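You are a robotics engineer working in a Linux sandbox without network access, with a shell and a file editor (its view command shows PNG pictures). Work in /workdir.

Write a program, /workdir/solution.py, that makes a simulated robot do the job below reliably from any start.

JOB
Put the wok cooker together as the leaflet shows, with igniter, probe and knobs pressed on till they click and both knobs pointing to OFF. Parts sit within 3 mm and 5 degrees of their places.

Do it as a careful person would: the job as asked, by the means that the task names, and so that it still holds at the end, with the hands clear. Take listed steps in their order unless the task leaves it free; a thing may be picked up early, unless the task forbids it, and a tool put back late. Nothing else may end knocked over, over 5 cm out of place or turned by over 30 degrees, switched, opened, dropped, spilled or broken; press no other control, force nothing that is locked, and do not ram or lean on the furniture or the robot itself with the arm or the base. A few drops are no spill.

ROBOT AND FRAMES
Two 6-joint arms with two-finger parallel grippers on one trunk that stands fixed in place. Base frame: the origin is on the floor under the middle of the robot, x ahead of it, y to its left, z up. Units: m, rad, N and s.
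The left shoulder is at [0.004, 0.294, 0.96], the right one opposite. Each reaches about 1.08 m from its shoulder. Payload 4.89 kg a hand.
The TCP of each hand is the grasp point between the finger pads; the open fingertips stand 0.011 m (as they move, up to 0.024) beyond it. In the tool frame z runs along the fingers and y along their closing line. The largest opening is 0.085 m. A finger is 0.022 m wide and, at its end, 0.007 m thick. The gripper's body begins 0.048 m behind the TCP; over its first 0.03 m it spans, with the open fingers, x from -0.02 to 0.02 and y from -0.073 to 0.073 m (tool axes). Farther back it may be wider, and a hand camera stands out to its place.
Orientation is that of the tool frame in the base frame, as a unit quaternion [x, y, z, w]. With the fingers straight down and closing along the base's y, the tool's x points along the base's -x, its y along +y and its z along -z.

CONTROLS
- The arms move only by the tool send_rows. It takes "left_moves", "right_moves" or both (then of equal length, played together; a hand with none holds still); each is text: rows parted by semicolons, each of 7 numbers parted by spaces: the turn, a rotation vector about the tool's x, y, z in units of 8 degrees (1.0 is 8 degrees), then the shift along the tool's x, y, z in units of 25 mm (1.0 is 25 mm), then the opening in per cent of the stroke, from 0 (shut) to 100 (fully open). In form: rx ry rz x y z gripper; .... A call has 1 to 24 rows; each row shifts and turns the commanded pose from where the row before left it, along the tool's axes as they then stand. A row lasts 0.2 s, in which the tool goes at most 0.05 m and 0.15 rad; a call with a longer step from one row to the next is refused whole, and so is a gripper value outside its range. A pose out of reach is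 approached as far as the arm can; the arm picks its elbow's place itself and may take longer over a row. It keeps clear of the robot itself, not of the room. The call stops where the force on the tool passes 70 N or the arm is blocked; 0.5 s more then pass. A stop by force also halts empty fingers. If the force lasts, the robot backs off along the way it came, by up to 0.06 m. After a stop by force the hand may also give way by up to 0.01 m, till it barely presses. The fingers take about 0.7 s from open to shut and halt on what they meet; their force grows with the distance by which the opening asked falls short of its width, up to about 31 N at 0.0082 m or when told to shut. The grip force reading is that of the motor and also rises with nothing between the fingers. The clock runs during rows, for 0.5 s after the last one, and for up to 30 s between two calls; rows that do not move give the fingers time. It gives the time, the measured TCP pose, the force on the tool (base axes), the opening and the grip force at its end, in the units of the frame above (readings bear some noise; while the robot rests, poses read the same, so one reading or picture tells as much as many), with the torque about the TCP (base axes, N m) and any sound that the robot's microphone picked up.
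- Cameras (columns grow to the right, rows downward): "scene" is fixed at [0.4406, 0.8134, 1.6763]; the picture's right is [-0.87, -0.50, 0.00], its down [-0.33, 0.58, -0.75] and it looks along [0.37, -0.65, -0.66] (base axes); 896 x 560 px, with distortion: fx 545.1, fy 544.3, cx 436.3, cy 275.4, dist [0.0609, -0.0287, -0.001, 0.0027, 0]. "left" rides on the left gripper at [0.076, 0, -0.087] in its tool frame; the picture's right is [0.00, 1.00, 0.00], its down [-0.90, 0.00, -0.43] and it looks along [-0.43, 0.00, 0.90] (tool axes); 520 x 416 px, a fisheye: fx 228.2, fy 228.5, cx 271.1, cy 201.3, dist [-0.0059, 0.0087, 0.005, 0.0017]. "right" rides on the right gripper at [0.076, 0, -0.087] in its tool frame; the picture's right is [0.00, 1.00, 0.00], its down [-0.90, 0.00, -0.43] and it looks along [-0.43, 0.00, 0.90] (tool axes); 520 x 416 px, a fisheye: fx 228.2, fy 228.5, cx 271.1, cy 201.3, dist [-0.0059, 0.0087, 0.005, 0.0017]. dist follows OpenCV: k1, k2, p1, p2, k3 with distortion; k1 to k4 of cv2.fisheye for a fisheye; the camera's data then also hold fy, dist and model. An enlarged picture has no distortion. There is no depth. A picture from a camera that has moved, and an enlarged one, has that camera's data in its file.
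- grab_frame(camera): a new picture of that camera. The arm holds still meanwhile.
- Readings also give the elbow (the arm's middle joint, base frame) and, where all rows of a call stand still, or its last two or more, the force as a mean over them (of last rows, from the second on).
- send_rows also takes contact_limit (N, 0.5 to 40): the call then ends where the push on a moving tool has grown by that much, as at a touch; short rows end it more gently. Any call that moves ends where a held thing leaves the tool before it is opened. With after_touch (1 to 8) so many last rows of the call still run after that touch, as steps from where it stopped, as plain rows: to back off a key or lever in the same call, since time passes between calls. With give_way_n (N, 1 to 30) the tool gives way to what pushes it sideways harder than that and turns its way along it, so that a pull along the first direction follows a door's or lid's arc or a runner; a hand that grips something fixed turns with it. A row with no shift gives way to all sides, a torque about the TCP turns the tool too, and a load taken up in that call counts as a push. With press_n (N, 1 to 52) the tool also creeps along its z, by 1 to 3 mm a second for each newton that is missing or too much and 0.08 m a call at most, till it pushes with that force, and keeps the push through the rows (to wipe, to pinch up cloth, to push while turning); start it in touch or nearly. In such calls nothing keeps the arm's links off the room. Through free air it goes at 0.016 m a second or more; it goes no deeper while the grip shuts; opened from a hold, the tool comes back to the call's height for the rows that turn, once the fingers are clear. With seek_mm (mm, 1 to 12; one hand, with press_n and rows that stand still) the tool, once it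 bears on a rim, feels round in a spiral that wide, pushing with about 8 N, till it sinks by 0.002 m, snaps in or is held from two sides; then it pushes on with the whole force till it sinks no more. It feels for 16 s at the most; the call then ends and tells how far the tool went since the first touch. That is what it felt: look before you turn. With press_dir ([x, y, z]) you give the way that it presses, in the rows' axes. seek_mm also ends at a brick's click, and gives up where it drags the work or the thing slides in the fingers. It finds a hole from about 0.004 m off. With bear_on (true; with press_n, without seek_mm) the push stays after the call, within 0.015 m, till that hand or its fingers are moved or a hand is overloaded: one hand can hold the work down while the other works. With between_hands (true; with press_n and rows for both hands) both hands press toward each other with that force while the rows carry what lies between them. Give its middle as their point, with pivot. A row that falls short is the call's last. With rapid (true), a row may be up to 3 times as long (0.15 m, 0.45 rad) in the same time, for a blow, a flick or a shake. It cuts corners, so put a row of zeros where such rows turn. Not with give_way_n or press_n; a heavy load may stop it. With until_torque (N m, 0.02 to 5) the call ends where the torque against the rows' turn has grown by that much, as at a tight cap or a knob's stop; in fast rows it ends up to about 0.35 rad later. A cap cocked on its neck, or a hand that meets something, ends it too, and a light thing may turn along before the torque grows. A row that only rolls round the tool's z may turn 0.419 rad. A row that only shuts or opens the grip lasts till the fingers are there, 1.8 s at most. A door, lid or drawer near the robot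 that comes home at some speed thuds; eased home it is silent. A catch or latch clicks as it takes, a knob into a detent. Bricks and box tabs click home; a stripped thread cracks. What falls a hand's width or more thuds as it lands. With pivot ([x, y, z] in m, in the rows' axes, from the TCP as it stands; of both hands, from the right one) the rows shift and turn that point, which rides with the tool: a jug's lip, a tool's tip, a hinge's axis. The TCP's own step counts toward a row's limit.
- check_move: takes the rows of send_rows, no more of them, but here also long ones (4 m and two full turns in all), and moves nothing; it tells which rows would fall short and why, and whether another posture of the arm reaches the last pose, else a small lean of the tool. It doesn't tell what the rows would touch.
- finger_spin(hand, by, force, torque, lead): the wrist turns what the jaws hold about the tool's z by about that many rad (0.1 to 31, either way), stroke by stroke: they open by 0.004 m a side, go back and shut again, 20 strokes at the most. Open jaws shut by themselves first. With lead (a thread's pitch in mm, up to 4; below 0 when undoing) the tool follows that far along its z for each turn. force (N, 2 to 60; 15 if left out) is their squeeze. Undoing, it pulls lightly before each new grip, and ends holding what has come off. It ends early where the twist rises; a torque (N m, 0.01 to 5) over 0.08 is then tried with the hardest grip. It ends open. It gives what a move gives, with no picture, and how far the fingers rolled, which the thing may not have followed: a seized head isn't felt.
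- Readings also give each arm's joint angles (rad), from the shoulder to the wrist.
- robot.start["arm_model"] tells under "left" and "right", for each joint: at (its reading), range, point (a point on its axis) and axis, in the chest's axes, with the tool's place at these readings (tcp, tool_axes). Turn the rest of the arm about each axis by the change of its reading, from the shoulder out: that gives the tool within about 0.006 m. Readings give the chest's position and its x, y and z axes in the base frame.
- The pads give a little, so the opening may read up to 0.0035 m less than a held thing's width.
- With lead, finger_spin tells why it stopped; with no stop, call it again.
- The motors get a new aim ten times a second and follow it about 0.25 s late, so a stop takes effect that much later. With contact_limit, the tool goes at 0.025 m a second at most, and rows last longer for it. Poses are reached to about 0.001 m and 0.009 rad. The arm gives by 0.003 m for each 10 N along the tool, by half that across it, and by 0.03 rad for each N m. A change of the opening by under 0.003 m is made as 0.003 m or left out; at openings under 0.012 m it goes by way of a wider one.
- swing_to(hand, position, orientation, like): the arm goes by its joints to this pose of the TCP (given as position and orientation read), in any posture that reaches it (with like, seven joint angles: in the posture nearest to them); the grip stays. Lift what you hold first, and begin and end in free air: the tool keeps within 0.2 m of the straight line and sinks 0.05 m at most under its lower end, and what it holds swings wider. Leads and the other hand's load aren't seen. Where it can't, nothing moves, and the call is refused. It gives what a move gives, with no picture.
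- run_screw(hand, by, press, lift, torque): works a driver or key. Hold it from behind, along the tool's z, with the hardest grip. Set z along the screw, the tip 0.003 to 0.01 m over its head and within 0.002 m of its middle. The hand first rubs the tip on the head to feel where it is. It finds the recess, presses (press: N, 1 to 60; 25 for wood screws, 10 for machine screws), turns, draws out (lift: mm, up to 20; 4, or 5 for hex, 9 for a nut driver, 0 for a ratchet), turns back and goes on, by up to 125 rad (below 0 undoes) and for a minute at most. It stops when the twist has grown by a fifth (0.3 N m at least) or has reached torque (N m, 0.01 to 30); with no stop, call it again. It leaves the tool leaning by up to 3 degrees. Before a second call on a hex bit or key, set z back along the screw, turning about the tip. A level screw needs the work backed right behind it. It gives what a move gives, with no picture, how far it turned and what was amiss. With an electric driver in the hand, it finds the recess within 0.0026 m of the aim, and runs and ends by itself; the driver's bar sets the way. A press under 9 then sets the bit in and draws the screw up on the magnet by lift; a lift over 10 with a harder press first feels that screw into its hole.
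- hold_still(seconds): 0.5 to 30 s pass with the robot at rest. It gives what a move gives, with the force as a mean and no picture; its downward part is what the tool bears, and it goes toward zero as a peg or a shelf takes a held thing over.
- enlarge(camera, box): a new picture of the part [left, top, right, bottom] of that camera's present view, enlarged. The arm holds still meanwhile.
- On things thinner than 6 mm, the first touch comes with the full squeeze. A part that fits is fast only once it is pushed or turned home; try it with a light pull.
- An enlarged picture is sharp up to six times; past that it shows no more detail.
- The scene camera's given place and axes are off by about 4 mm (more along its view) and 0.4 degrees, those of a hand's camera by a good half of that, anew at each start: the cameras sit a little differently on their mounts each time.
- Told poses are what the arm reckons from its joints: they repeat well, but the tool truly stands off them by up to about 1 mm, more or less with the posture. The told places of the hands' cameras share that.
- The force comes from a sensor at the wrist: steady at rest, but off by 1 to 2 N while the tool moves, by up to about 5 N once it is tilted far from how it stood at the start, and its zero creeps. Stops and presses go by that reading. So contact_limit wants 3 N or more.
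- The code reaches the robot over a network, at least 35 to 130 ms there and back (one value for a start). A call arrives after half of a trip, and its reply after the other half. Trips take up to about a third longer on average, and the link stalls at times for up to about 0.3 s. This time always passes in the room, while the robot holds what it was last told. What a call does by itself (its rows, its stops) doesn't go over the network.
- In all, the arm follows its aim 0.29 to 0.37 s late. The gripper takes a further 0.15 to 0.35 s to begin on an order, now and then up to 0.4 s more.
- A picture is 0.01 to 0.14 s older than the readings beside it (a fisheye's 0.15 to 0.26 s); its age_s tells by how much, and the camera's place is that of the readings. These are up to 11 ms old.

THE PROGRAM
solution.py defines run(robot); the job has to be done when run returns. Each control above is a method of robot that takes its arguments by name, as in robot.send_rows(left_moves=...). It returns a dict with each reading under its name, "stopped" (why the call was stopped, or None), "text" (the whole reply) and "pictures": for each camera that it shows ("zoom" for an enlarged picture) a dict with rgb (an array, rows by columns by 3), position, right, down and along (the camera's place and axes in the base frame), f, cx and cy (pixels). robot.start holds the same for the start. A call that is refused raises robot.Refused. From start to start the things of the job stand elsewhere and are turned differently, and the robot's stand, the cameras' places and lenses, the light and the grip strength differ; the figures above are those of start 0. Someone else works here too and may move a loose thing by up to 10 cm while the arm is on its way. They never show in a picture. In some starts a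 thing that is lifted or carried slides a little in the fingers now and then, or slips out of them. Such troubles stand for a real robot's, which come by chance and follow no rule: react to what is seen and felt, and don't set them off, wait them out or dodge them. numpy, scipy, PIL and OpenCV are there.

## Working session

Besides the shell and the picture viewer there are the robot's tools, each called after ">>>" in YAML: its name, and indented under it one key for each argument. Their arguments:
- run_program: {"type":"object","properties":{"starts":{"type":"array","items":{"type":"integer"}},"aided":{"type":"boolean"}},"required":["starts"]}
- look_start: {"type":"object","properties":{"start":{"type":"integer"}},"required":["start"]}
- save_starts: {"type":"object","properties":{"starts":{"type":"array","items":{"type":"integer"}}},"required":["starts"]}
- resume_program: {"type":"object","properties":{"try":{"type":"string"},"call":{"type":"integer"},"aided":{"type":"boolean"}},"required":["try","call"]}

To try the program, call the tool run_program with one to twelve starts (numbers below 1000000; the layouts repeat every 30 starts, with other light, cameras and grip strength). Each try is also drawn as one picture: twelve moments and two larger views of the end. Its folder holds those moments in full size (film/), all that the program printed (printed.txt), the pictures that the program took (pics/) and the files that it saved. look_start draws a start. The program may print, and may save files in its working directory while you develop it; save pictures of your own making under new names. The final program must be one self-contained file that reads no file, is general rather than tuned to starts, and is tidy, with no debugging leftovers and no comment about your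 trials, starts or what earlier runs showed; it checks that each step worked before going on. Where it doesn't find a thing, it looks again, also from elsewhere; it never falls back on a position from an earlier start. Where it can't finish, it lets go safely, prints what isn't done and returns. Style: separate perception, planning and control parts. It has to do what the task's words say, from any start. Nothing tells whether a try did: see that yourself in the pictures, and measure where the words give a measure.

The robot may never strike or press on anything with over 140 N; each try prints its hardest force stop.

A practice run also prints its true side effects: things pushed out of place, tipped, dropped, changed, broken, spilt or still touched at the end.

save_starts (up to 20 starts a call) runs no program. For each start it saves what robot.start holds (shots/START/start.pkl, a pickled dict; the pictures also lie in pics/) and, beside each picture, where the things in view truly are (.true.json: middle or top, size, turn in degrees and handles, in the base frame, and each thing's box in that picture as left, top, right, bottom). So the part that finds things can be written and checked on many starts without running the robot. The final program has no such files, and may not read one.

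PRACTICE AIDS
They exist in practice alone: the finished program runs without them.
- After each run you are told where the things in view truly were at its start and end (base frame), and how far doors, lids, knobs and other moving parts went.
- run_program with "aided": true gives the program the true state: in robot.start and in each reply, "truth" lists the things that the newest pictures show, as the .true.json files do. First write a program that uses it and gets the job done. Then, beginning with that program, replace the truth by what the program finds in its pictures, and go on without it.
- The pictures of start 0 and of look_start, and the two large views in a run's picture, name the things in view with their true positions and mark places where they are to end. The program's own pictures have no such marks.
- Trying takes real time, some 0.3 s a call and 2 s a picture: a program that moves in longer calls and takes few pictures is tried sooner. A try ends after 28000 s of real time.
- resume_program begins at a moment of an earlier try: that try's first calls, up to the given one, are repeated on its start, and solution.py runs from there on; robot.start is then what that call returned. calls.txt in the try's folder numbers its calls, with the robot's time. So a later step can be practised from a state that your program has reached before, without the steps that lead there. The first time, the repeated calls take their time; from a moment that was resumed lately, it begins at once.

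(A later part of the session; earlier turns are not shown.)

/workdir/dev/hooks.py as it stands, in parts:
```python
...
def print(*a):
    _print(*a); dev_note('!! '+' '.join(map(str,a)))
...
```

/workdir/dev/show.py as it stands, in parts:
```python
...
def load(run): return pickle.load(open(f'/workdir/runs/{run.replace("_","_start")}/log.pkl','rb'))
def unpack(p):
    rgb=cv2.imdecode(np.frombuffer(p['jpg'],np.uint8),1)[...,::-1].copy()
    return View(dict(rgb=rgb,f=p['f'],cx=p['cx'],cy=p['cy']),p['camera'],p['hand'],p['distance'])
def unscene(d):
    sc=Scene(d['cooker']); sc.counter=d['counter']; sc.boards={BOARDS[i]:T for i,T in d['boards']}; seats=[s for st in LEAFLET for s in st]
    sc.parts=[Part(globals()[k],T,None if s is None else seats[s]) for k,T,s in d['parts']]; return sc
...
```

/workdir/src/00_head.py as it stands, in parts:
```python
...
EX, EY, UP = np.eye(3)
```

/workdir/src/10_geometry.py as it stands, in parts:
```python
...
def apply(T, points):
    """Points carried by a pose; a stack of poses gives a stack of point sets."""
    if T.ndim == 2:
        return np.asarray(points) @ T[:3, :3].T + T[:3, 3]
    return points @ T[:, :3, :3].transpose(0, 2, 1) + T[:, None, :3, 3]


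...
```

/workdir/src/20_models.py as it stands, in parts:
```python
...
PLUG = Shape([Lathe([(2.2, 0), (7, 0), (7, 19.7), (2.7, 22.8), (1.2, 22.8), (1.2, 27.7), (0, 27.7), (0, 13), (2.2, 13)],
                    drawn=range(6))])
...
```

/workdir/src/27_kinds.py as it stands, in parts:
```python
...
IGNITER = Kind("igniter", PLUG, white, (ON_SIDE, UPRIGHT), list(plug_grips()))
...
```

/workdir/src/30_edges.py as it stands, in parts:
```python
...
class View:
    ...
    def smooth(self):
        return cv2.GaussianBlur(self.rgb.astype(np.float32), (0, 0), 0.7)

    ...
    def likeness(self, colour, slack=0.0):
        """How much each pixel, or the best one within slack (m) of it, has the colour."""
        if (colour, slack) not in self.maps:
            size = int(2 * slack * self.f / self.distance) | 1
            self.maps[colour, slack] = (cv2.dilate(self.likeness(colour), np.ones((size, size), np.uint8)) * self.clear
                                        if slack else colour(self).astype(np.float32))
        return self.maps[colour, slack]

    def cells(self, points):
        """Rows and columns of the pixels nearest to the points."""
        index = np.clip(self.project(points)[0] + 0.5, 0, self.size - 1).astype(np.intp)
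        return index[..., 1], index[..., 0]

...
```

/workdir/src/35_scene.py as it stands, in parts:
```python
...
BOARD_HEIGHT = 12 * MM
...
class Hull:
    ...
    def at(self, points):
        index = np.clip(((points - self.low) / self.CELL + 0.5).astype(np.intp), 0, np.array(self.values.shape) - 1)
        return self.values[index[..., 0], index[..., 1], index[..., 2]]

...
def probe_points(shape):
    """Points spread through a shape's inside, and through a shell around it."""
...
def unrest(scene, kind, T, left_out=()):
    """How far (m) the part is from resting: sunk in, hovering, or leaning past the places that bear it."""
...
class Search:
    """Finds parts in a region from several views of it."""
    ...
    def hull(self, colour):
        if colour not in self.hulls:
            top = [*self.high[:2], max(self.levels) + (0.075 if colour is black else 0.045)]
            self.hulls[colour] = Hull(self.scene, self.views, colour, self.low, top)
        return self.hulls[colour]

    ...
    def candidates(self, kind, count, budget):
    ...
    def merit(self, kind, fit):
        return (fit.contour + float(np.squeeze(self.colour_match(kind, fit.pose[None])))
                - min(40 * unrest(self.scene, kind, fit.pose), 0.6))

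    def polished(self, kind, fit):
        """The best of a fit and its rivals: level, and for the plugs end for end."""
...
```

```bash
cd /workdir; cat dev/env.py dev/show.py dev/lg.py dev/mock.py dev/t_held.py dev/t_detect.py; ls runs runs/008* shots | head -80
```

```text
"""load all src files + helpers for offline work"""
import sys,pickle,glob,time,json; sys.path.insert(0,'/workdir/dev')
from mont import mont
for _f in sorted(glob.glob('/workdir/src/*.py')): exec(compile(open(_f).read(),_f,'exec'))
np.set_printoptions(linewidth=200,suppress=True)
def campose(p):
    R=np.stack([p['right'],p['down'],p['along']],1); u,_,v=np.linalg.svd(R); return pose(u@v,p['position'])
def overlay(shape,T,view,step=0.0015,col=(0,0,255),im=None):
    if im is None: im=np.ascontiguousarray(view.rgb[...,::-1])
    i,P,t,o,c=visible_edges(shape,T,view,step)
    for u in view.project(P)[0]: cv2.circle(im,(int(u[0]*16),int(u[1]*16)),10,col,-1,cv2.LINE_AA,4)
    return im
gam=lambda a,g=0.65:np.uint8(255*(a/255.)**g)
SURVEY=(4,5,6,7,10,11,13,14,17,20,25,27)
def survey(s):
    L=pickle.load(open(f'/workdir/runs/007_start{s}/log.pkl','rb'))
    mount={L[i]['side']:calibrate_mount(L[i]['pic'],inverse(L[i]['T'])@campose(L[i]['pic'])) for i in (1,10)}
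    told={L[i]['side']:inverse(L[i]['T'])@campose(L[i]['pic']) for i in (1,10)}
    V=[]
    for l in L:
        tool=campose(l['pic'])@inverse(told[l['side']])
        V.append(View(l['pic'],tool@mount[l['side']],(tool,STROKE),0.4))
    seen={}
    for l in L:
        for t in l.get('truth') or []:
            if 'centre' in t: seen[(t['name'],tuple(t['centre']))]=t
    return V,list(seen.values())
"""show.py run_start idx idx ... : montage of logged fits"""
exec(open('/workdir/dev/env.py').read())
def load(run): return pickle.load(open(f'/workdir/runs/{run.replace("_","_start")}/log.pkl','rb'))
def unpack(p):
    rgb=cv2.imdecode(np.frombuffer(p['jpg'],np.uint8),1)[...,::-1].copy()
    return View(dict(rgb=rgb,f=p['f'],cx=p['cx'],cy=p['cy']),p['camera'],p['hand'],p['distance'])
def unscene(d):
    sc=Scene(d['cooker']); sc.counter=d['counter']; sc.boards={BOARDS[i]:T for i,T in d['boards']}; seats=[s for st in LEAFLET for s in st]
    sc.parts=[Part(globals()[k],T,None if s is None else seats[s]) for k,T,s in d['parts']]; return sc
if __name__=='__main__':
    ims=[]; size=380; cols=4
    for a in sys.argv[1:]:
        if '_' in a: L=load(a); continue
        if a[0]=='s': size=int(a[1:]); continue
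        if a[0]=='c': cols=int(a[1:]); continue
        raw=a.endswith('r'); a=a.rstrip('r'); i,_,sel=a.partition(':'); l=L[int(i)]
        vs=l[5] if l[0]=='fit' else l[2]
        if sel: vs=[vs[int(k)] for k in sel]
        for p in vs:
            v=unpack(p); im=gam(v.rgb[...,::-1]).copy()
            if raw: pass
            elif l[0]=='fit': overlay(globals()[l[2]],l[3],v,.002,im=im)
            else:
                for q in unscene(l[3]).parts: overlay(q.kind.shape,q.pose,v,.003,im=im)
            cv2.putText(im,a+' '+l[1],(5,22),0,.7,(0,255,255),2); ims.append(im)
    mont(ims,min(cols,len(ims)),size)
import sys,re
"""lg.py run_start [from to] : compact log"""
f=open(f'/workdir/runs/{sys.argv[1].replace("_","_start")}/log.txt').read().splitlines()
a,b=(float(sys.argv[2]),float(sys.argv[3])) if len(sys.argv)>3 else (0,1e9)
pat=sys.argv[4] if len(sys.argv)>4 else ''
for l in f:
    m=re.match(r'\[(\d+)\]',l)
    if m and not a<=int(m.group(1))<=b: continue
    l=re.sub(r'"(left|right) joints allow[^\]]*\],? ?','',l); l=l.replace(' {}','').replace(' stop=None','')
    l=re.sub(r'stopped in row (\d+) \(\w+ hand\): ',r'r\1 ',l); l=l.replace("the force on the tool changed by as much as was asked; the commanded pose now lies on the row's line, as far along as the tool came",'touch').replace('; the commanded pose is now the measured one','').replace("{'contact_limit': 4.0}",'cl')
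    l=re.sub(r'\[ +','[',re.sub(r'  +',' ',l))
    if re.match(r'\[\d+\] [lr] n\d+ (cl )?miss [01]\.\d F\S+ ?\S* ?\S* ?\S* w[\d.]+ ?$',l): continue
    if re.search(pat,l): print(l[:210])
"""smoke test of the job code with a kinematic robot and blank pictures replaced by survey pictures"""
import os; os.chdir('/tmp')
exec(open('/workdir/solution.py').read())
import pickle
st=pickle.load(open('/workdir/shots/0/start.pkl','rb'))
class Robot:
    class Refused(Exception): pass
    start=st
    def __init__(s):
        s.T={k:pose(Rotation.from_quat(st[k+'_orientation']).as_matrix(),st[k+'_position']) for k in('left','right')}; s.w={'left':STROKE,'right':STROKE}; s.t=0
        s.m={k:inverse(s.T[k])@camera_pose(st['pictures'][k]) for k in s.T}
    def reply(s):
        r=dict(clock=s.t,stopped=None,text='')
        for k in s.T: r.update({k+'_position':s.T[k][:3,3].copy(),k+'_orientation':Rotation.from_matrix(s.T[k][:3,:3]).as_quat(),k+'_opening':s.w[k],k+'_force':[0,0,0],k+'_ft_torque':[0,0,0]})
        return r
    def send_rows(s,left_moves=None,right_moves=None,**kw):
        k='left' if left_moves else 'right'; rows=(left_moves or right_moves).split(';'); assert len(rows)<=24
        for r in rows:
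            v=np.array(r.split(),float); assert np.linalg.norm(v[:3])*8*DEG<=.15 and np.linalg.norm(v[3:6])<=2 and 0<=v[6]<=100,v
            s.T[k]=s.T[k]@pose(turn(v[:3]*8*DEG),v[3:6]*.025); s.w[k]=v[6]*STROKE/100 or STATE.get('w',0); s.t+=.2
        s.t+=.6; return s.reply()
    def hold_still(s,seconds): s.t+=seconds+.6; return s.reply()
    def enlarge(s,camera,box):
        C=s.T[camera]@s.m[camera]; f=228*520/(box[2]-box[0]); assert box[2]>box[0] and box[3]>box[1],box
        return dict(pictures=dict(zoom=dict(rgb=np.random.randint(90,110,(520,520,3),np.uint8),f=f,cx=260-((box[0]+box[2])/2-271)*f/228,cy=260-((box[1]+box[3])/2-201)*f/228,position=C[:3,3],right=C[:3,0],down=C[:3,1],along=C[:3,2])))
import glob,json,sys
exec(open('/workdir/dev/truth.py').read())
S=int(sys.argv[1]) if len(sys.argv)>1 else 1
sc,tr=truth_scene(S)
calibrate_mount=lambda p,m:m
find_cooker=lambda v,h:Fit(sc.cooker,1,1,1)
_fp=fit_pose
def fit_pose(shape,T,*a,**k):
    if np.random.rand()<.05: _fp(shape,T,*a,**k)
    return Fit(k.get('prior',T) if k.get('prior') is not None else T,.9,.9,50)
find_board=lambda scene,views,low,high:(BOARDS[int(low[1]<sc.middle[1])],Fit(sc.boards[BOARDS[int(low[1]<sc.middle[1])]],1,1,1))
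def _find(self,wanted,*a,**k):
    out=[]; wanted=list(wanted)
    for p in sc.parts:
        if p.kind in wanted and not any(p is q for q in self.scene.parts) and np.all(p.middle[:2]>self.low[:2]) and np.all(p.middle[:2]<self.high[:2]):
            wanted.remove(p.kind); p.info=(1.5,None); p.merit=1.5; out.append(p); self.scene.parts.append(p)
    return out
Search.find=_find
_dm=dev_move
def dev_move(m): STATE['w']=m.grip.width; _dm(m)
run(Robot())
__name__='x'; exec(open('/workdir/dev/show.py').read())
import collections
KN={k.name:k for k in (IGNITER,PROBE,DRIP_BOWL,SMALL_CROWN,LARGE_CROWN,FLAME_CAP,FLAME_RING,FINGER,GAS_KNOB)}
def entries(runs,prefix):
    for r in runs:
        for f in sorted(glob.glob(f'/workdir/runs/{r}*/log.pkl')):
            L=pickle.load(open(f,'rb')); tag=f.split('/')[-2].replace('start','')[1:]
            for i,l in enumerate(L):
                if l[0]=='fit' and l[1].startswith(prefix): yield tag,i,l,L
def truth_of(l,c):
    if not l[7]: return None
    t=min((t for t in l[7] if 'centre' in t and 'body' not in t['name'] and l[1].split()[-1] in t['name']),key=lambda t:np.linalg.norm(t['centre']-c),default=None)
    return t
exec(open('/workdir/dev/env.py').read())
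NAMES={'igniter':IGNITER,'probe':PROBE,'bowl':DRIP_BOWL,'brass':SMALL_CROWN,'grey':LARGE_CROWN,'cap':FLAME_CAP,'flame ring':FLAME_RING,'support':FINGER,'knob':GAS_KNOB}
def report(kind,found,tr,verbose):
    out=[]
    for p,m,f in found:
        c=[t for t in tr if any(k in t['name'] and v is kind for k,v in NAMES.items())]
        if not c: out.append(f'{kind.name}?'); continue
        t=min(c,key=lambda t:np.linalg.norm(t['centre']-p.middle)); e=np.linalg.norm(t['centre']-p.middle)*1000
        tilt=np.degrees(np.arccos(p.pose[2,2])); bad=e>4 or abs(tilt-t['tilt'])>8
        if kind is GAS_KNOB and t['tilt']<5: bad|=abs((np.degrees(np.arctan2(p.pose[1,0],p.pose[0,0]))-t['yaw']-90+180)%360-180)>8
        out.append(f"{kind.name.split()[-1][:4]} {m:.2f}"+(f" !!e{e:.0f} t{tilt:.0f}/{t['tilt']} c{f.contour:.2f}" if bad else ''))
    return out
if __name__=='__main__':
  ims=[]; scenes={}
  for s in ([int(a) for a in sys.argv[1:]] or SURVEY):
    V,tr=survey(s); t0=time.time()
    f=find_cooker(V[0],(.94,.96,.98)); f2=fit_pose(COOKER,f.pose,[V[0],V[2]],(.006,.003,.002,.001),(0.02,(0.002,0.002,0.1)))
    sc=Scene(f2.pose); out=[f'{s}: ck {f.support:.2f} z{f2.pose[2,3]:.4f}']; c=sc.middle
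    for idx,y0,y1,kinds in (([3,4,5],.1,.58,[(DRIP_BOWL,1),(LARGE_CROWN,1),(SMALL_CROWN,1),(PROBE,1),(IGNITER,1)]),([6,7,8,9],-.62,-.1,[(FLAME_RING,1),(FINGER,4),(GAS_KNOB,2),(FLAME_CAP,1)])):
        vs=[V[i] for i in idx]; low=c+[-.28,y0,0]; high=c+[.2,y1,0]; high[2]=sc.counter+.085
        sh,bf=find_board(sc,vs,low,high); sc.boards[sh]=bf.pose; out.append(f'board{BOARDS.index(sh)} {bf.contour:.2f}')
        S=Search(sc,vs,low,high,(sc.counter,sc.counter+BOARD_HEIGHT)); S.ENOUGH=0.8
        F=S.find([k for k,n in kinds for _ in range(n)])
        for kind,n in kinds:
            r=report(kind,[(p,*p.info) for p in F if p.kind is kind],tr,0); out+=r+[f'!!MISSING {kind.name}']*(n-len(r))
        im=gam(vs[1].rgb[...,::-1]).copy()
        for shp,T in sc.things(): overlay(shp,T,vs[1],.004,im=im)
        ims.append(im)
    print(' | '.join(out),f'{time.time()-t0:.0f}s',flush=True)
  mont(ims[:6],3,500)
runs:
003_start0
004_start0
005_start0
006_start0
007_start10
007_start11
007_start13
007_start14
007_start17
007_start20
007_start25
007_start27
007_start4
007_start5
007_start6
007_start7
008_start1
008_start2
008_start29
008_start5

runs/008_start1:
calls.txt
film
film.png
log.pkl
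log.txt
pics
printed.txt
solution.py

runs/008_start2:
calls.txt
film
film.png
log.pkl
log.txt
pics
printed.txt
solution.py

runs/008_start29:
calls.txt
film
film.png
log.pkl
log.txt
pics
printed.txt
solution.py

runs/008_start5:
calls.txt
film
film.png
log.pkl
log.txt
pics
printed.txt
solution.py

shots:
0
1
10
11
12
13
14
15
16
17
18
19
2
20
21
22
23
```

View /workdir/start0/pics/000_scene.png

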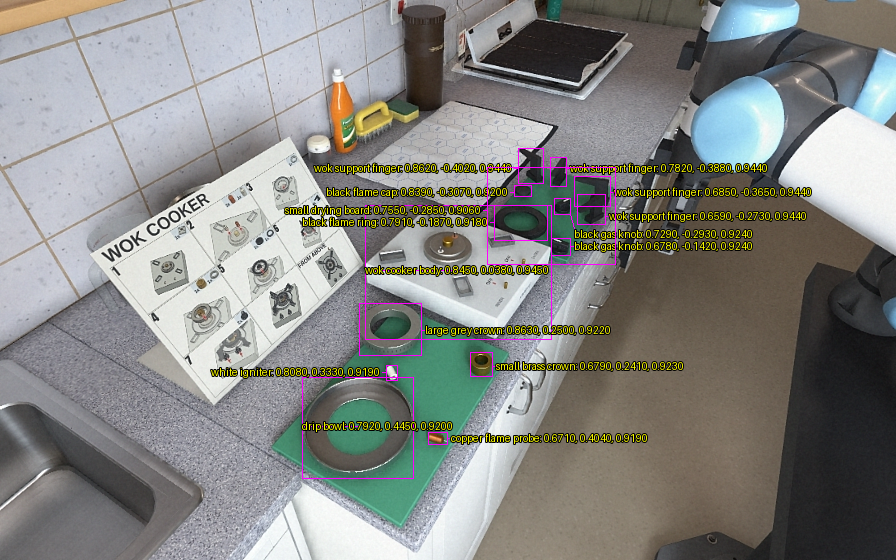

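```bash
cd /workdir; python3 dev/lg.py 008_2 0 420 | cut -c1-190 | head -120
```

```text
[8] #3 cooker: c0.61 s0.59 n1064 at [0.7021 0.0338 0.9448] | ker body [12.9 1.2 0.2] t0
[23] #9 right: knob 1.72 [0.528 -0.212 0.923] t2 | knob 1.68 [0.511 -0.136 0.923] t0 | finger 1.67 [0.613 -0.385 0.943] t0 | finger 1.59 [0.524 -0.388 0.944] t0 | cap 1.55 [0.532 -0.282 0.91
[43] #15 left: crown 1.44 [0.563 0.225 0.922] t0 | igniter 1.25 [0.487 0.194 0.906] t90 | probe 1.17 [0.515 0.273 0.918] t90 | crown 1.19 [0.662 0.258 0.921] t0 | bowl 1.07 [0.717 0.467 0.91
[54] #19 inspect: igniter 1.10 [0.489 0.202 0.907] t90
[62] #23 inspect: probe 1.57 [0.515 0.274 0.918] t90
[62] == flame probe right cost 1.2 tilt 45/45 gap 7 grip 14
[72] #27 pick flame probe: c0.67 s0.57 n122 at [0.5148 0.2735 0.9183] moved [0.2 -0. 0.2] turned [-0. 0.1 0.4] | me probe [0.2 0.5 0.7] t90
[80] grip 14.0 reads 13.9
[86] #33 held flame probe: c0.43 s0.40 n73 at [0.7309 0.0053 1.0231] moved [-0.1 0.2 -0.1] turned [0.4 -0.3 -0. ] | me probe [0.1 0.7 -0.1] t1
[86] #34 assembly: c0.68 s0.67 n484 at [0.7024 0.035 0.9458] moved [0.3 1.2 1. ] turned [0.1 -0. 0.3] | ker body [12.6 0. -0.8] t0
[90] r n17 cl miss 9.9 F[-0.8 2.2 -2.5] w13.9 stop=r13 the force on the tool changed by as much as was asked; the commanded pose now lies on the row's line, as far along as the tool got {'st
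[90] lowered: left 6.9 off [0.1 0.5]
[103] r n5 {'press_n': 10, 'seek_mm': 4} miss 7.6 F[-1.6 1.5 0. ] w13.9 stop=r5 it sank and bears again, or is held from two sides {'the right tool went since the first touch': [0.0, 0.0003,
[103] sought: off [0.1 0.2 -0.7]
[105] r n5 {'press_n': 32} miss 3.0 F[-5.6 0.9 31.1] w13.9
[105] pressed: off [0. -0.2 -1.2]
[109] r n5 miss 14.5 F[-1.2 1.9 -1.1] w19.5
[109] !! the right arm stopped on its way: the arm fell short
[109] == flame probe right cost 0.0 tilt 2/0 gap 7 grip 18
[114] #41 pick flame probe: c0.58 s0.50 n123 at [0.7314 0.0068 0.9927] moved [0.6 0.2 0.5] turned [-0.8 -0.6 -3.9] | me probe [-0.4 -0.8 1.3] t1
[120] grip 14.0 reads 13.6
[122] r n4 miss 0.7 F[0.8 0.4 -0.5] w13.6 {'heard': 'pop'}
[123] #47 held flame probe: c0.68 s0.55 n66 at [0.7303 0.0053 1.0237] moved [0.1 0.2 0. ] turned [-0.8 0.7 0. ] | me probe [-0.3 -0.3 1.3] t1
[123] #48 assembly: c0.53 s0.62 n510 at [0.7027 0.0353 0.9453] moved [0.5 1.5 0.5] turned [0. 0. 0.3] | ker body [12.3 -0.3 -0.3] t0
[127] r n17 cl miss 11.4 F[0.2 0.8 1. ] w13.6 stop=r13 the force on the tool changed by as much as was asked; the commanded pose now lies on the row's line, as far along as the tool got {'st
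[127] lowered: left 8.4 off [0.2 0.2]
[136] r n5 {'press_n': 10, 'seek_mm': 4} miss 6.1 F[-0.2 0.4 -0.1] w13.6 stop=r5 it sank and bears again, or is held from two sides {'the right tool went since the first touch': [-0.0001, -0
[136] sought: off [0.1 -0.8 2.4]
[138] r n5 {'press_n': 32} miss 6.6 F[-3.7 0.6 27.4] w13.6 {'heard': 'snap'}
[138] pressed: off [0.1 -0.2 -4.2]
[142] r n5 miss 15.0 F[0.2 0. -0.1] w19.5
[142] !! the right arm stopped on its way: the arm fell short
[142] == flame probe left cost 1.1 tilt 1/0 gap 7 grip 19
[150] #56 pick flame probe: c0.52 s0.45 n104 at [0.7321 0.0051 0.9887] moved [0.7 -1.8 0.8] turned [-0.2 0.1 0.5] | me probe [-1.1 1.9 4.3] t0
[157] grip 14.0 reads 13.6
[159] l n4 miss 0.5 F[-0.3 0.8 0. ] w13.6 {'heard': 'pop'}
[160] #62 held flame probe: c0.57 s0.47 n64 at [0.7308 0.006 1.0258] moved [0.1 -0.2 2.4] turned [-0.4 -0.2 0. ] | me probe [-0.8 1. 2.2] t0
[160] #63 assembly: c0.44 s0.53 n543 at [0.7024 0.0352 0.9454] moved [0.2 1.4 0.5] turned [-0. -0. 0.] | ker body [12.6 -0.2 -0.4] t0
[164] l n18 cl miss 13.1 F[-0.3 -0.4 0.6] w13.6 stop=r12 the force on the tool changed by as much as was asked; the commanded pose now lies on the row's line, as far along as the tool got {'
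[164] lowered: left 10.1 off [0.1 -0.5]
[166] l n5 {'press_n': 10, 'seek_mm': 4} miss 7.3 F[-0.5 0.4 1.5] w13.6 stop=r5 it sank and bears again, or is held from two sides {'the left tool went since the first touch': [0.0005, -0.00
[166] sought: off [0.9 -1.4 2.9]
[168] l n5 {'press_n': 32} miss 4.3 F[-1.8 1.5 30.1] w13.6 {'heard': 'snap'}
[168] pressed: off [0.5 -1.5 -1.4]
[173] l n5 miss 16.5 F[0.2 0.5 -0.2] w20.1
[173] !! the left arm stopped on its way: the arm fell short
[173] == flame probe right cost 0.0 tilt 0/0 gap 7 grip 18
[177] l n18 miss 3.3 F[-0.1 0.5 0.6] w20.1
[182] #71 pick flame probe: c0.55 s0.49 n122 at [0.7316 0.0074 0.9916] moved [0.3 2.4 0.7] turned [-0.6 -0.2 -0.8] | me probe [-0.6 -0.4 1.4] t1
[188] grip 14.0 reads 13.6
[190] r n4 miss 0.8 F[0.4 0.4 -0.4] w13.6 {'heard': 'pop'}
[191] #77 held flame probe: c0.68 s0.55 n66 at [0.7306 0.0057 1.0244] moved [-0.1 -0. 0.1] turned [-0.4 0.2 -0. ] | me probe [-0.6 -0.7 0.6] t1
[191] #78 assembly: c0.54 s0.63 n525 at [0.7027 0.0353 0.9455] moved [0.5 1.5 0.7] turned [0. 0. 0.3] | ker body [12.3 -0.3 -0.5] t0
[194] r n17 cl miss 13.0 F[1.7 0.9 0.4] w13.6 stop=r11 the force on the tool changed by as much as was asked; the commanded pose now lies on the row's line, as far along as the tool got {'st
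[194] lowered: left 10.0 off [0.2 0.2]
[202] r n5 {'press_n': 10, 'seek_mm': 4} miss 7.5 F[0.3 -0.2 1.5] w13.6 stop=r5 it sank and bears again, or is held from two sides {'the right tool went since the first touch': [0.0009, 0.00
[202] sought: off [1.2 1.3 2.6]
[203] r n5 {'press_n': 32} miss 6.8 F[-2.3 -1.7 25.5] w13.6 {'heard': 'snap'}
[203] pressed: off [1. 1.6 -4.2]
[208] r n5 miss 14.0 F[0.1 -0.2 -0.4] w19.5
[208] !! the right arm stopped on its way: the arm fell short
[208] == flame probe right cost 0.8 tilt 1/0 gap 7 grip 18
[209] #85 pick flame probe: c0.49 s0.42 n104 at [0.7322 0.0085 0.9888] moved [0.1 0.4 0.7] turned [0.1 0. -0.3] | me probe [-1.2 -1.5 4.2] t1
[215] grip 14.0 reads 13.6
[217] r n4 miss 0.7 F[0.2 0.3 -0.9] w13.6 {'heard': 'pop'}
[219] #91 held flame probe: c0.62 s0.53 n64 at [0.7304 0.0052 1.0264] moved [-0.4 -0.6 2.2] turned [0.1 -0.2 -0. ] | me probe [-0.4 -1.2 1.6] t1
[219] #92 assembly: c0.52 s0.61 n514 at [0.7027 0.0353 0.9454] moved [0.6 1.5 0.5] turned [0.1 0. 0.3] | ker body [12.3 -0.3 -0.4] t0
[223] r n18 cl miss 10.5 F[1. 0.4 1.1] w13.6 stop=r14 the force on the tool changed by as much as was asked; the commanded pose now lies on the row's line, as far along as the tool got {'sto
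[223] lowered: left 7.5 off [0.3 0.6]
[232] r n5 {'press_n': 10, 'seek_mm': 4} miss 5.4 F[-1.1 0.7 0.6] w13.6 stop=r5 it sank and bears again, or is held from two sides {'the right tool went since the first touch': [0.001, 0.000
[232] sought: off [1.6 0.9 2.3]
[234] r n5 {'press_n': 32} miss 4.4 F[-7.7 -1.9 29.3] w13.6 {'heard': 'snap'}
[234] pressed: off [1.2 1. -2.1]
[238] r n5 miss 17.0 F[0.2 0.5 -0.5] w19.5
[238] !! the right arm stopped on its way: the arm fell short
[238] == flame probe right cost 0.1 tilt 1/0 gap 7 grip 19
[240] #99 pick flame probe: c0.59 s0.51 n122 at [0.7315 0.0077 0.991 ] moved [-0.8 -0.2 0.9] turned [-0.5 0.1 1.6] | me probe [-0.5 -0.7 2. ] t1
[246] grip 14.0 reads 13.9
[248] r n4 miss 0.5 F[0.6 0.4 -0.3] w13.9 {'heard': 'pop'}
[250] #105 held flame probe: c0.69 s0.56 n67 at [0.7301 0.005 1.0245] moved [-0.1 -0. 0.7] turned [-0.4 0.2 0. ] | me probe [-1.1 -1. 1.5] t0
[250] #106 assembly: c0.53 s0.62 n509 at [0.703 0.0353 0.9455] moved [0.9 1.5 0.6] turned [0. 0. 0.4] | ker body [12. -0.3 -0.5] t0
[254] r n18 cl miss 9.1 F[-0.1 0.6 -2.1] w13.9 stop=r15 the force on the tool changed by as much as was asked; the commanded pose now lies on the row's line, as far along as the tool got {'s
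[254] lowered: left 6.0 off [0.1 0.6]
[256] r n5 {'press_n': 32} miss 10.0 F[-1.6 -1. 22.9] w13.9 {'heard': 'snap'}
[256] pressed: off [0.2 0.7 -4. ]
[259] r n5 miss 13.1 F[-0.1 0.3 0.4] w20.1
[259] !! the right arm stopped on its way: the arm fell short
[259] == flame probe right cost 0.6 tilt 0/0 gap 7 grip 18
[261] #112 pick flame probe: c0.50 s0.43 n106 at [0.7323 0.0087 0.9892] moved [0.5 1.1 0.8] turned [0. 0. 0.] | me probe [-1.3 -1.7 3.8] t0
[267] grip 14.0 reads 13.6
[269] r n4 miss 0.6 F[0.1 0.4 -0.5] w13.6 {'heard': 'pop'}
[270] #118 held flame probe: c0.65 s0.53 n65 at [0.7304 0.005 1.0257] moved [-0.6 -0.9 1.7] turned [-0.8 0.5 0. ] | me probe [-1.4 -1. 1.3] t0
[270] #119 assembly: c0.53 s0.62 n508 at [0.7031 0.0354 0.9455] moved [1. 1.6 0.6] turned [0.1 0. 0.3] | ker body [11.9 -0.4 -0.5] t0
[274] r n18 cl miss 12.2 F[0.2 1.7 0.1] w13.6 stop=r12 the force on the tool changed by as much as was asked; the commanded pose now lies on the row's line, as far along as the tool got {'st
[274] lowered: left 9.2 off [0.1 0.6]
[282] r n5 {'press_n': 10, 'seek_mm': 4} miss 7.5 F[-1.1 1.2 0.9] w13.6 stop=r5 it sank and bears again, or is held from two sides {'the right tool went since the first touch': [0.0009, 0.00
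[282] sought: off [1.2 1.5 1.8]
[284] r n5 {'press_n': 32} miss 4.6 F[-6.7 -4. 29.2] w13.6 {'heard': 'snap'}
[284] pressed: off [0.7 1.3 -2.8]
[288] r n5 miss 16.8 F[0.1 0.5 0. ] w19.5
[288] !! the right arm stopped on its way: the arm fell short
[288] == drip bowl left cost 0.5 tilt 1/0 gap 7 grip 0
[296] #127 pick drip bowl: c0.65 s0.60 n488 at [0.7172 0.4669 0.9191] moved [-0.2 0.2 0.7] turned [0.6 -0.1 0.9] | rip bowl [-0.2 1.1 0.9] t0
[303] grip 3.5 reads 3.7
[308] #133 held drip bowl: c0.49 s0.50 n336 at [0.7301 0.0332 1.0162] moved [-0.3 -0. -1. ] turned [0.4 -0.4 0.6] | rip bowl [0.9 0.8 0.8] t1
[308] #134 assembly: c0.55 s0.56 n616 at [0.7023 0.0341 0.945 ] moved [0.2 0.4 0.2] turned [-0. 0. 0.1] | ker body [12.7 0.9 -0. ] t0
[314] l n22 cl miss 4.1 F[-0.6 0.7 0.9] w3.7 stop=r22 the force on the tool changed by as much as was asked; the commanded pose now lies on the row's line, as far along as the tool got {'sto
[314] lowered: left 1.1 off [0.4 -0.1]
[320] #139 after drip bowl: c0.48 s0.50 n405 at [0.7311 0.034 0.9686] moved [0.3 -0.1 1. ] turned [-0.6 -0.3 0. ] | rip bowl [0.9 1. 1.4] t0
[320] == brass crown left cost 0.0 tilt 0/0 gap 7 grip 0
[323] #141 pick brass crown: c0.68 s0.65 n262 at [0.5631 0.226 0.9221] moved [-0. 1. 0.4] turned [-0. -0.6 0. ] | ss crown [-0.1 -0. 0.9] t0
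[329] grip 38.0 reads 37.2
[334] #147 held brass crown: c0.62 s0.58 n195 at [0.7311 0.0333 1.0201] moved [0.5 -0.6 -0.1] turned [-0.2 0. -0. ] | ss crown [-0.1 0.7 0.9] t1
[334] #148 assembly: c0.49 s0.49 n761 at [0.7026 0.0352 0.9452] moved [0.4 1.4 0.4] turned [0. 0.1 0.1] | ker body [12.4 -0.2 -0.2] t0
[338] l n17 cl miss 3.2 F[-0.1 0.3 0.9] w37.2 stop=r17 the force on the tool changed by as much as was asked; the commanded pose now lies on the row's line, as far along as the tool got {'st
[338] lowered: left 0.2 off [0. -0.4]
[344] #153 after brass crown: c0.63 s0.61 n239 at [0.731 0.0353 0.9887] moved [-0.3 0.3 -0.2] turned [-0.5 -0.4 0. ] | ss crown [0. 0.7 1.3] t0
[344] == grey crown left cost 0.1 tilt 0/0 gap 7 grip 1
[346] #155 pick grey crown: c0.69 s0.72 n318 at [0.6618 0.2587 0.9211] moved [0.2 1.2 -0.1] turned [-0. -0.3 -0. ] | ey crown [0.2 0.3 0.9] t0
[353] grip 19.2 reads 19.5
```

```bash
cd /workdir; for s in 29 1 5 2; do grep -E "left:|inspect: *(ign|$)" runs/008_start$s/log.txt | cut -c1-200 | head -4; done; python3 dev/show.py 008_29 15:12r 008_1 15:12r 008_5 15:12r 008_2 19r s400 c3 2>&1 | tail -3
```

```text
[42] #15 left: probe 1.34 [0.535 0.566 0.918] t90 | crown 1.13 [0.66  0.364 0.92 ] t0 | crown 1.15 [0.512 0.368 0.921] t0 | bowl 1.11 [0.706 0.542 0.918] t0
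[295] #148 inspect: 
[44] #15 left: crown 1.33 [0.504 0.289 0.917] t26 | crown 1.17 [0.671 0.341 0.922] t0 | probe 1.10 [0.542 0.386 0.918] t90 | bowl 1.09 [0.669 0.544 0.919] t0 | igniter 1.01 [0.88  0.408 0.911] t90
[65] #23 inspect: 
[45] #15 left: probe 1.52 [0.522 0.375 0.908] t90 | crown 1.40 [0.603 0.269 0.922] t0 | crown 1.18 [0.717 0.259 0.921] t0 | bowl 1.14 [0.691 0.447 0.919] t0
[43] #15 left: crown 1.44 [0.563 0.225 0.922] t0 | igniter 1.25 [0.487 0.194 0.906] t90 | probe 1.17 [0.515 0.273 0.918] t90 | crown 1.19 [0.662 0.258 0.921] t0 | bowl 1.07 [0.717 0.467 0.918] t1
[54] #19 inspect: igniter 1.10 [0.489 0.202 0.907] t90
```

View /tmp/m.png

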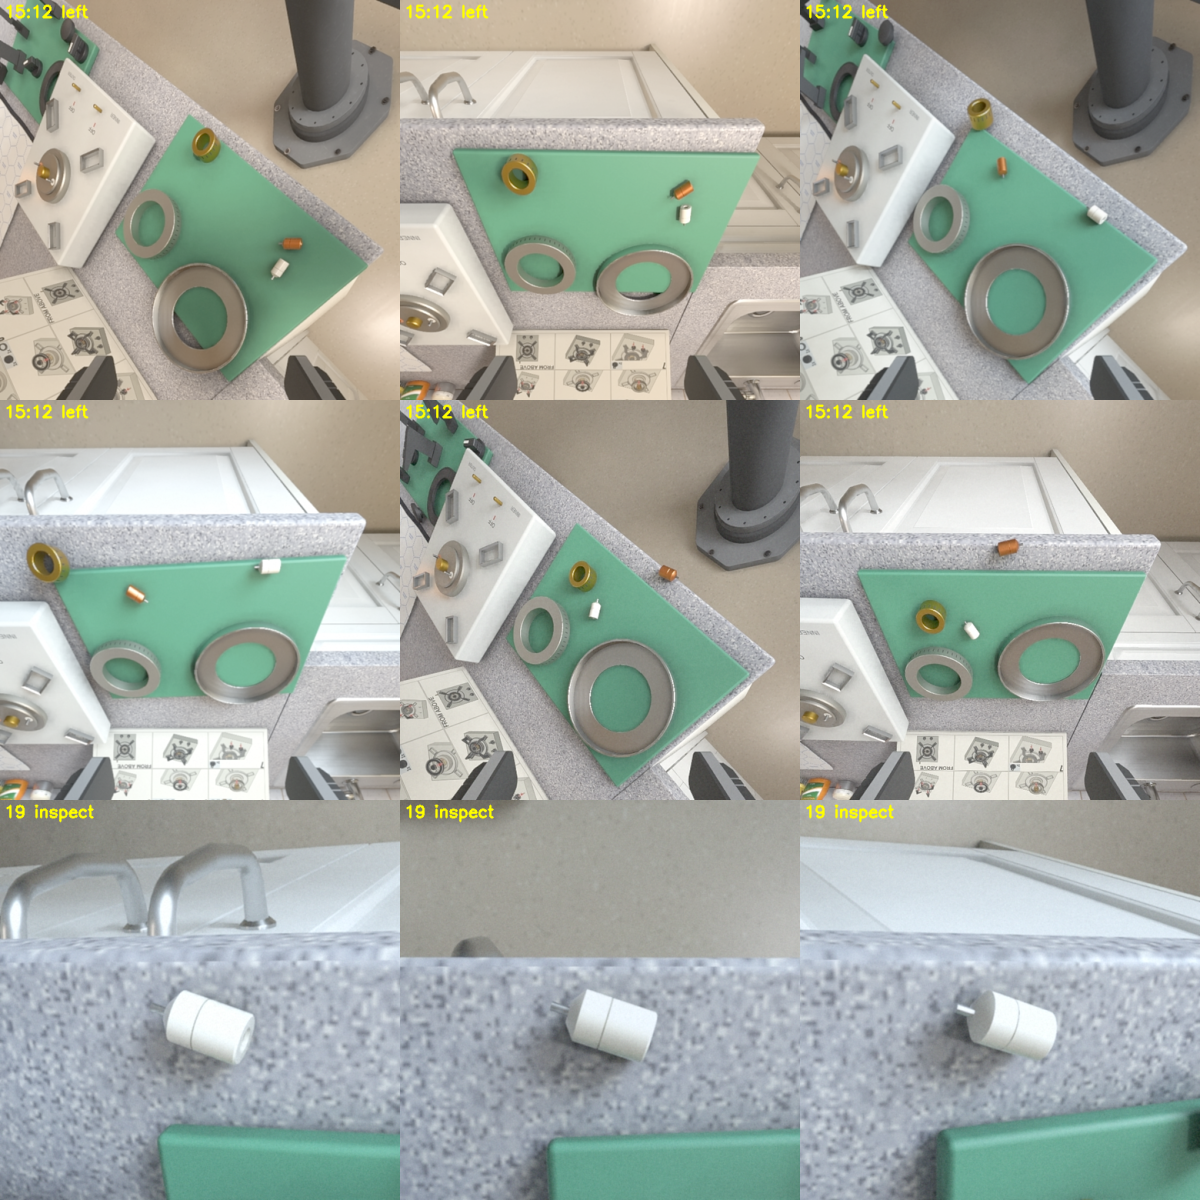

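```bash
cd /workdir; cat > dev/t_ign.py <<'E'
exec(open('/workdir/dev/t_held.py').read())
for run in ('008_29','008_1','008_5','008_2'):
    L=load(run); l=L[15]; vs=[unpack(p) for p in l[2]]; sc=unscene(l[3]); sc.parts=[p for p in sc.parts if p.kind is not IGNITER]
    c=sc.middle; low=c+[-.28,.1,0]; high=c+[.2,.62,0]
    S=Search(sc,vs,low,high,(sc.counter,sc.counter+BOARD_HEIGHT))
    print(run,[round(v.level) for v in vs])
    for k,f in S.candidates(IGNITER,1,1600):
        f=S.polished(k,f); m=apply(f.pose,PLUG.middle); ins,aro=probe_points(PLUG); h=S.hull(white)
        print(f"  {m.round(3)} c{f.contour:.2f} in{h.at(apply(f.pose,ins)).mean():.2f} out{h.at(apply(f.pose,aro)).mean():.2f} unrest{unrest(sc,k,f.pose)*1000:.1f} merit {S.merit(k,f):.2f}",[ (int(v.smooth[v.cells(apply(f.pose,UP*.008))].min()),round(float(v.likeness(white)[v.cells(apply(f.pose,UP*.008))]),2)) for v in vs])
E
python3 dev/t_ign.py
```

```text
008_29 [171, 154, 177, 174]
  [0.569 0.58  0.918] c0.51 in0.34 out0.01 unrest0.0 merit 0.84 [(230, 1.0), (184, 0.82), (229, 1.0), (173, 0.48)]
  [0.569 0.58  0.918] c0.51 in0.31 out0.01 unrest0.0 merit 0.82 [(230, 1.0), (184, 0.82), (229, 1.0), (173, 0.48)]
  [0.569 0.58  0.918] c0.51 in0.34 out0.00 unrest0.0 merit 0.85 [(230, 1.0), (184, 0.82), (229, 1.0), (173, 0.48)]
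  [0.569 0.58  0.918] c0.51 in0.31 out0.01 unrest0.0 merit 0.81 [(230, 1.0), (184, 0.82), (229, 1.0), (173, 0.48)]
008_1 [144, 135, 174, 125]
  [0.882 0.414 0.911] c0.40 in0.99 out0.40 unrest1.0 merit 1.03 [(68, 0.0), (205, 1.0), (229, 1.0), (183, 1.0)]
  [0.882 0.414 0.91 ] c0.39 in1.00 out0.39 unrest0.7 merit 1.04 [(68, 0.0), (201, 1.0), (229, 1.0), (192, 1.0)]
  [0.882 0.414 0.91 ] c0.38 in1.00 out0.39 unrest0.6 merit 1.04 [(68, 0.0), (201, 1.0), (229, 1.0), (192, 1.0)]
  [0.887 0.429 0.911] c0.30 in1.00 out0.47 unrest1.0 merit 0.88 [(66, 0.0), (213, 1.0), (234, 1.0), (189, 1.0)]
008_5 [136, 133, 154, 143]
  [0.92  0.355 0.926] c0.21 in0.82 out0.22 unrest8.2 merit 0.53 [(183, 1.0), (200, 1.0), (204, 1.0), (182, 0.96)]
  [0.917 0.347 0.927] c0.22 in0.87 out0.29 unrest17.4 merit 0.26 [(182, 1.0), (199, 1.0), (206, 1.0), (179, 0.91)]
  [0.923 0.352 0.918] c0.19 in0.76 out0.24 unrest8.6 merit 0.41 [(120, 0.08), (197, 1.0), (196, 0.96), (184, 0.98)]
  [0.921 0.358 0.924] c0.20 in0.77 out0.21 unrest15.2 merit 0.20 [(188, 1.0), (195, 1.0), (205, 1.0), (182, 0.96)]
008_2 [128, 137, 144, 138]
  [0.487 0.194 0.906] c0.62 in0.69 out0.03 unrest0.0 merit 1.29 [(201, 1.0), (250, 1.0), (227, 1.0), (199, 1.0)]
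  [0.487 0.194 0.906] c0.62 in0.69 out0.03 unrest0.0 merit 1.29 [(201, 1.0), (250, 1.0), (227, 1.0), (199, 1.0)]
  [0.487 0.194 0.906] c0.62 in0.67 out0.04 unrest0.0 merit 1.26 [(201, 1.0), (250, 1.0), (227, 1.0), (199, 1.0)]
  [0.485 0.199 0.912] c0.40 in0.65 out0.04 unrest1.0 merit 0.98 [(213, 1.0), (247, 1.0), (228, 1.0), (209, 1.0)]
```

```bash
cd /workdir; cat dev/truth.py; python3 - <<'E'
import json,glob,numpy as np
rel=[]
for s in range(30):
    seen={}
    for f in glob.glob(f'/workdir/shots/{s}/pics/*.true.json'):
        d=json.load(open(f)); d=d if isinstance(d,list) else d.get('things',d)
        for t in d:
            k=[k for k in t if k in('middle','centre','top')]
            seen[(t['name'],tuple(t[k[0]]))]=t
    b=[np.array(k[1]) for k in seen if 'body' in k[0]][0]
    rel+=[(np.array(k[1])-b,k[0],s) for k in seen if 'body' not in k[0] and 'board' not in k[0]]
R=np.array([r[0] for r in rel]); print(R.min(0),R.max(0),np.percentile(R[:,0],[1,5,50,95,99]),np.percentile(abs(R[:,1]),[1,5,50,95,99]))
for i in np.argsort(-R[:,0])[:8]: print(rel[i])
print(set(r[1] for r in rel))
E
```

```text
def kind_of(name):
    for k,v in {'igniter':IGNITER,'probe':PROBE,'bowl':DRIP_BOWL,'brass':SMALL_CROWN,'grey':LARGE_CROWN,'cap':FLAME_CAP,'flame ring':FLAME_RING,'support':FINGER,'knob':GAS_KNOB}.items():
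        if k in name: return v
def truth_things(s):
    T={}
    for f in glob.glob(f'/workdir/shots/{s}/pics/*.true.json'):
        for t in json.load(open(f))['things']: T[(t['name'],tuple(t.get('centre',())))]=t
    return list(T.values())
def truth_scene(s):
    tr=truth_things(s); b=[t for t in tr if 'body' in t['name']][0]
    R=turn(UP*(b['yaw']+90)*DEG); sc=Scene(pose(R,np.array([*b['centre'][:2],0.96])+R@EX*0.0168))
    for t in tr:
        if 'board' in t['name']:
            sc.boards[BOARDS[0 if 'large' in t['name'] else 1]]=pose(turn(UP*(t['yaw']+(90 if t['size'][0]>t['size'][1] else 0))*DEG),[*t['centre'][:2],0.912])
    for t in tr:
        k=kind_of(t['name'])
        if not k: continue
        yaw=t['yaw']+(180 if k is FINGER else 90 if k is GAS_KNOB else 0); R=turn(UP*yaw*DEG); c=np.array(t['centre'])
        if t['tilt']>3:
            best=None
            for a in range(0,360,10):
                ax=turn(UP*a*DEG)@EX
                if k.shape is PLUG: Q=R@turn(EY*90*DEG)
                else: Q=turn(ax*t['tilt']*DEG)@R
                P=pose(Q,c-Q@k.shape.middle); g=sc.distance(apply(P,k.shape.skin(.004)),sc.fixtures()); u=abs(g.min())+unrest(sc,k,P)
                if best is None or u<best[0]: best=(u,P)
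            P=best[1]
        else: P=pose(R,c-R@k.shape.middle)
        sc.parts.append(Part(k,P))
    return sc,tr
[-0.235 -0.55  -0.038] [ 0.118  0.457 -0.001] [-0.22711 -0.211   -0.123    0.01355  0.05055] [0.152   0.164   0.324   0.47155 0.52332]
(array([ 0.118, -0.363, -0.035]), 'wok support finger', 27)
(array([ 0.062,  0.407, -0.025]), 'drip bowl', 27)
(array([ 0.061, -0.36 , -0.033]), 'wok support finger', 13)
(array([ 0.055,  0.302, -0.026]), 'copper flame probe', 11)
(array([ 0.05 , -0.341, -0.023]), 'wok support finger', 25)
(array([ 0.048, -0.465, -0.023]), 'wok support finger', 20)
(array([ 0.047,  0.231, -0.023]), 'large grey crown', 27)
(array([ 0.045, -0.495, -0.035]), 'wok support finger', 6)
{'copper flame probe', 'small brass crown', 'black flame ring', 'black gas knob', 'drip bowl', 'black flame cap', 'wok support finger', 'large grey crown', 'white igniter'}
```

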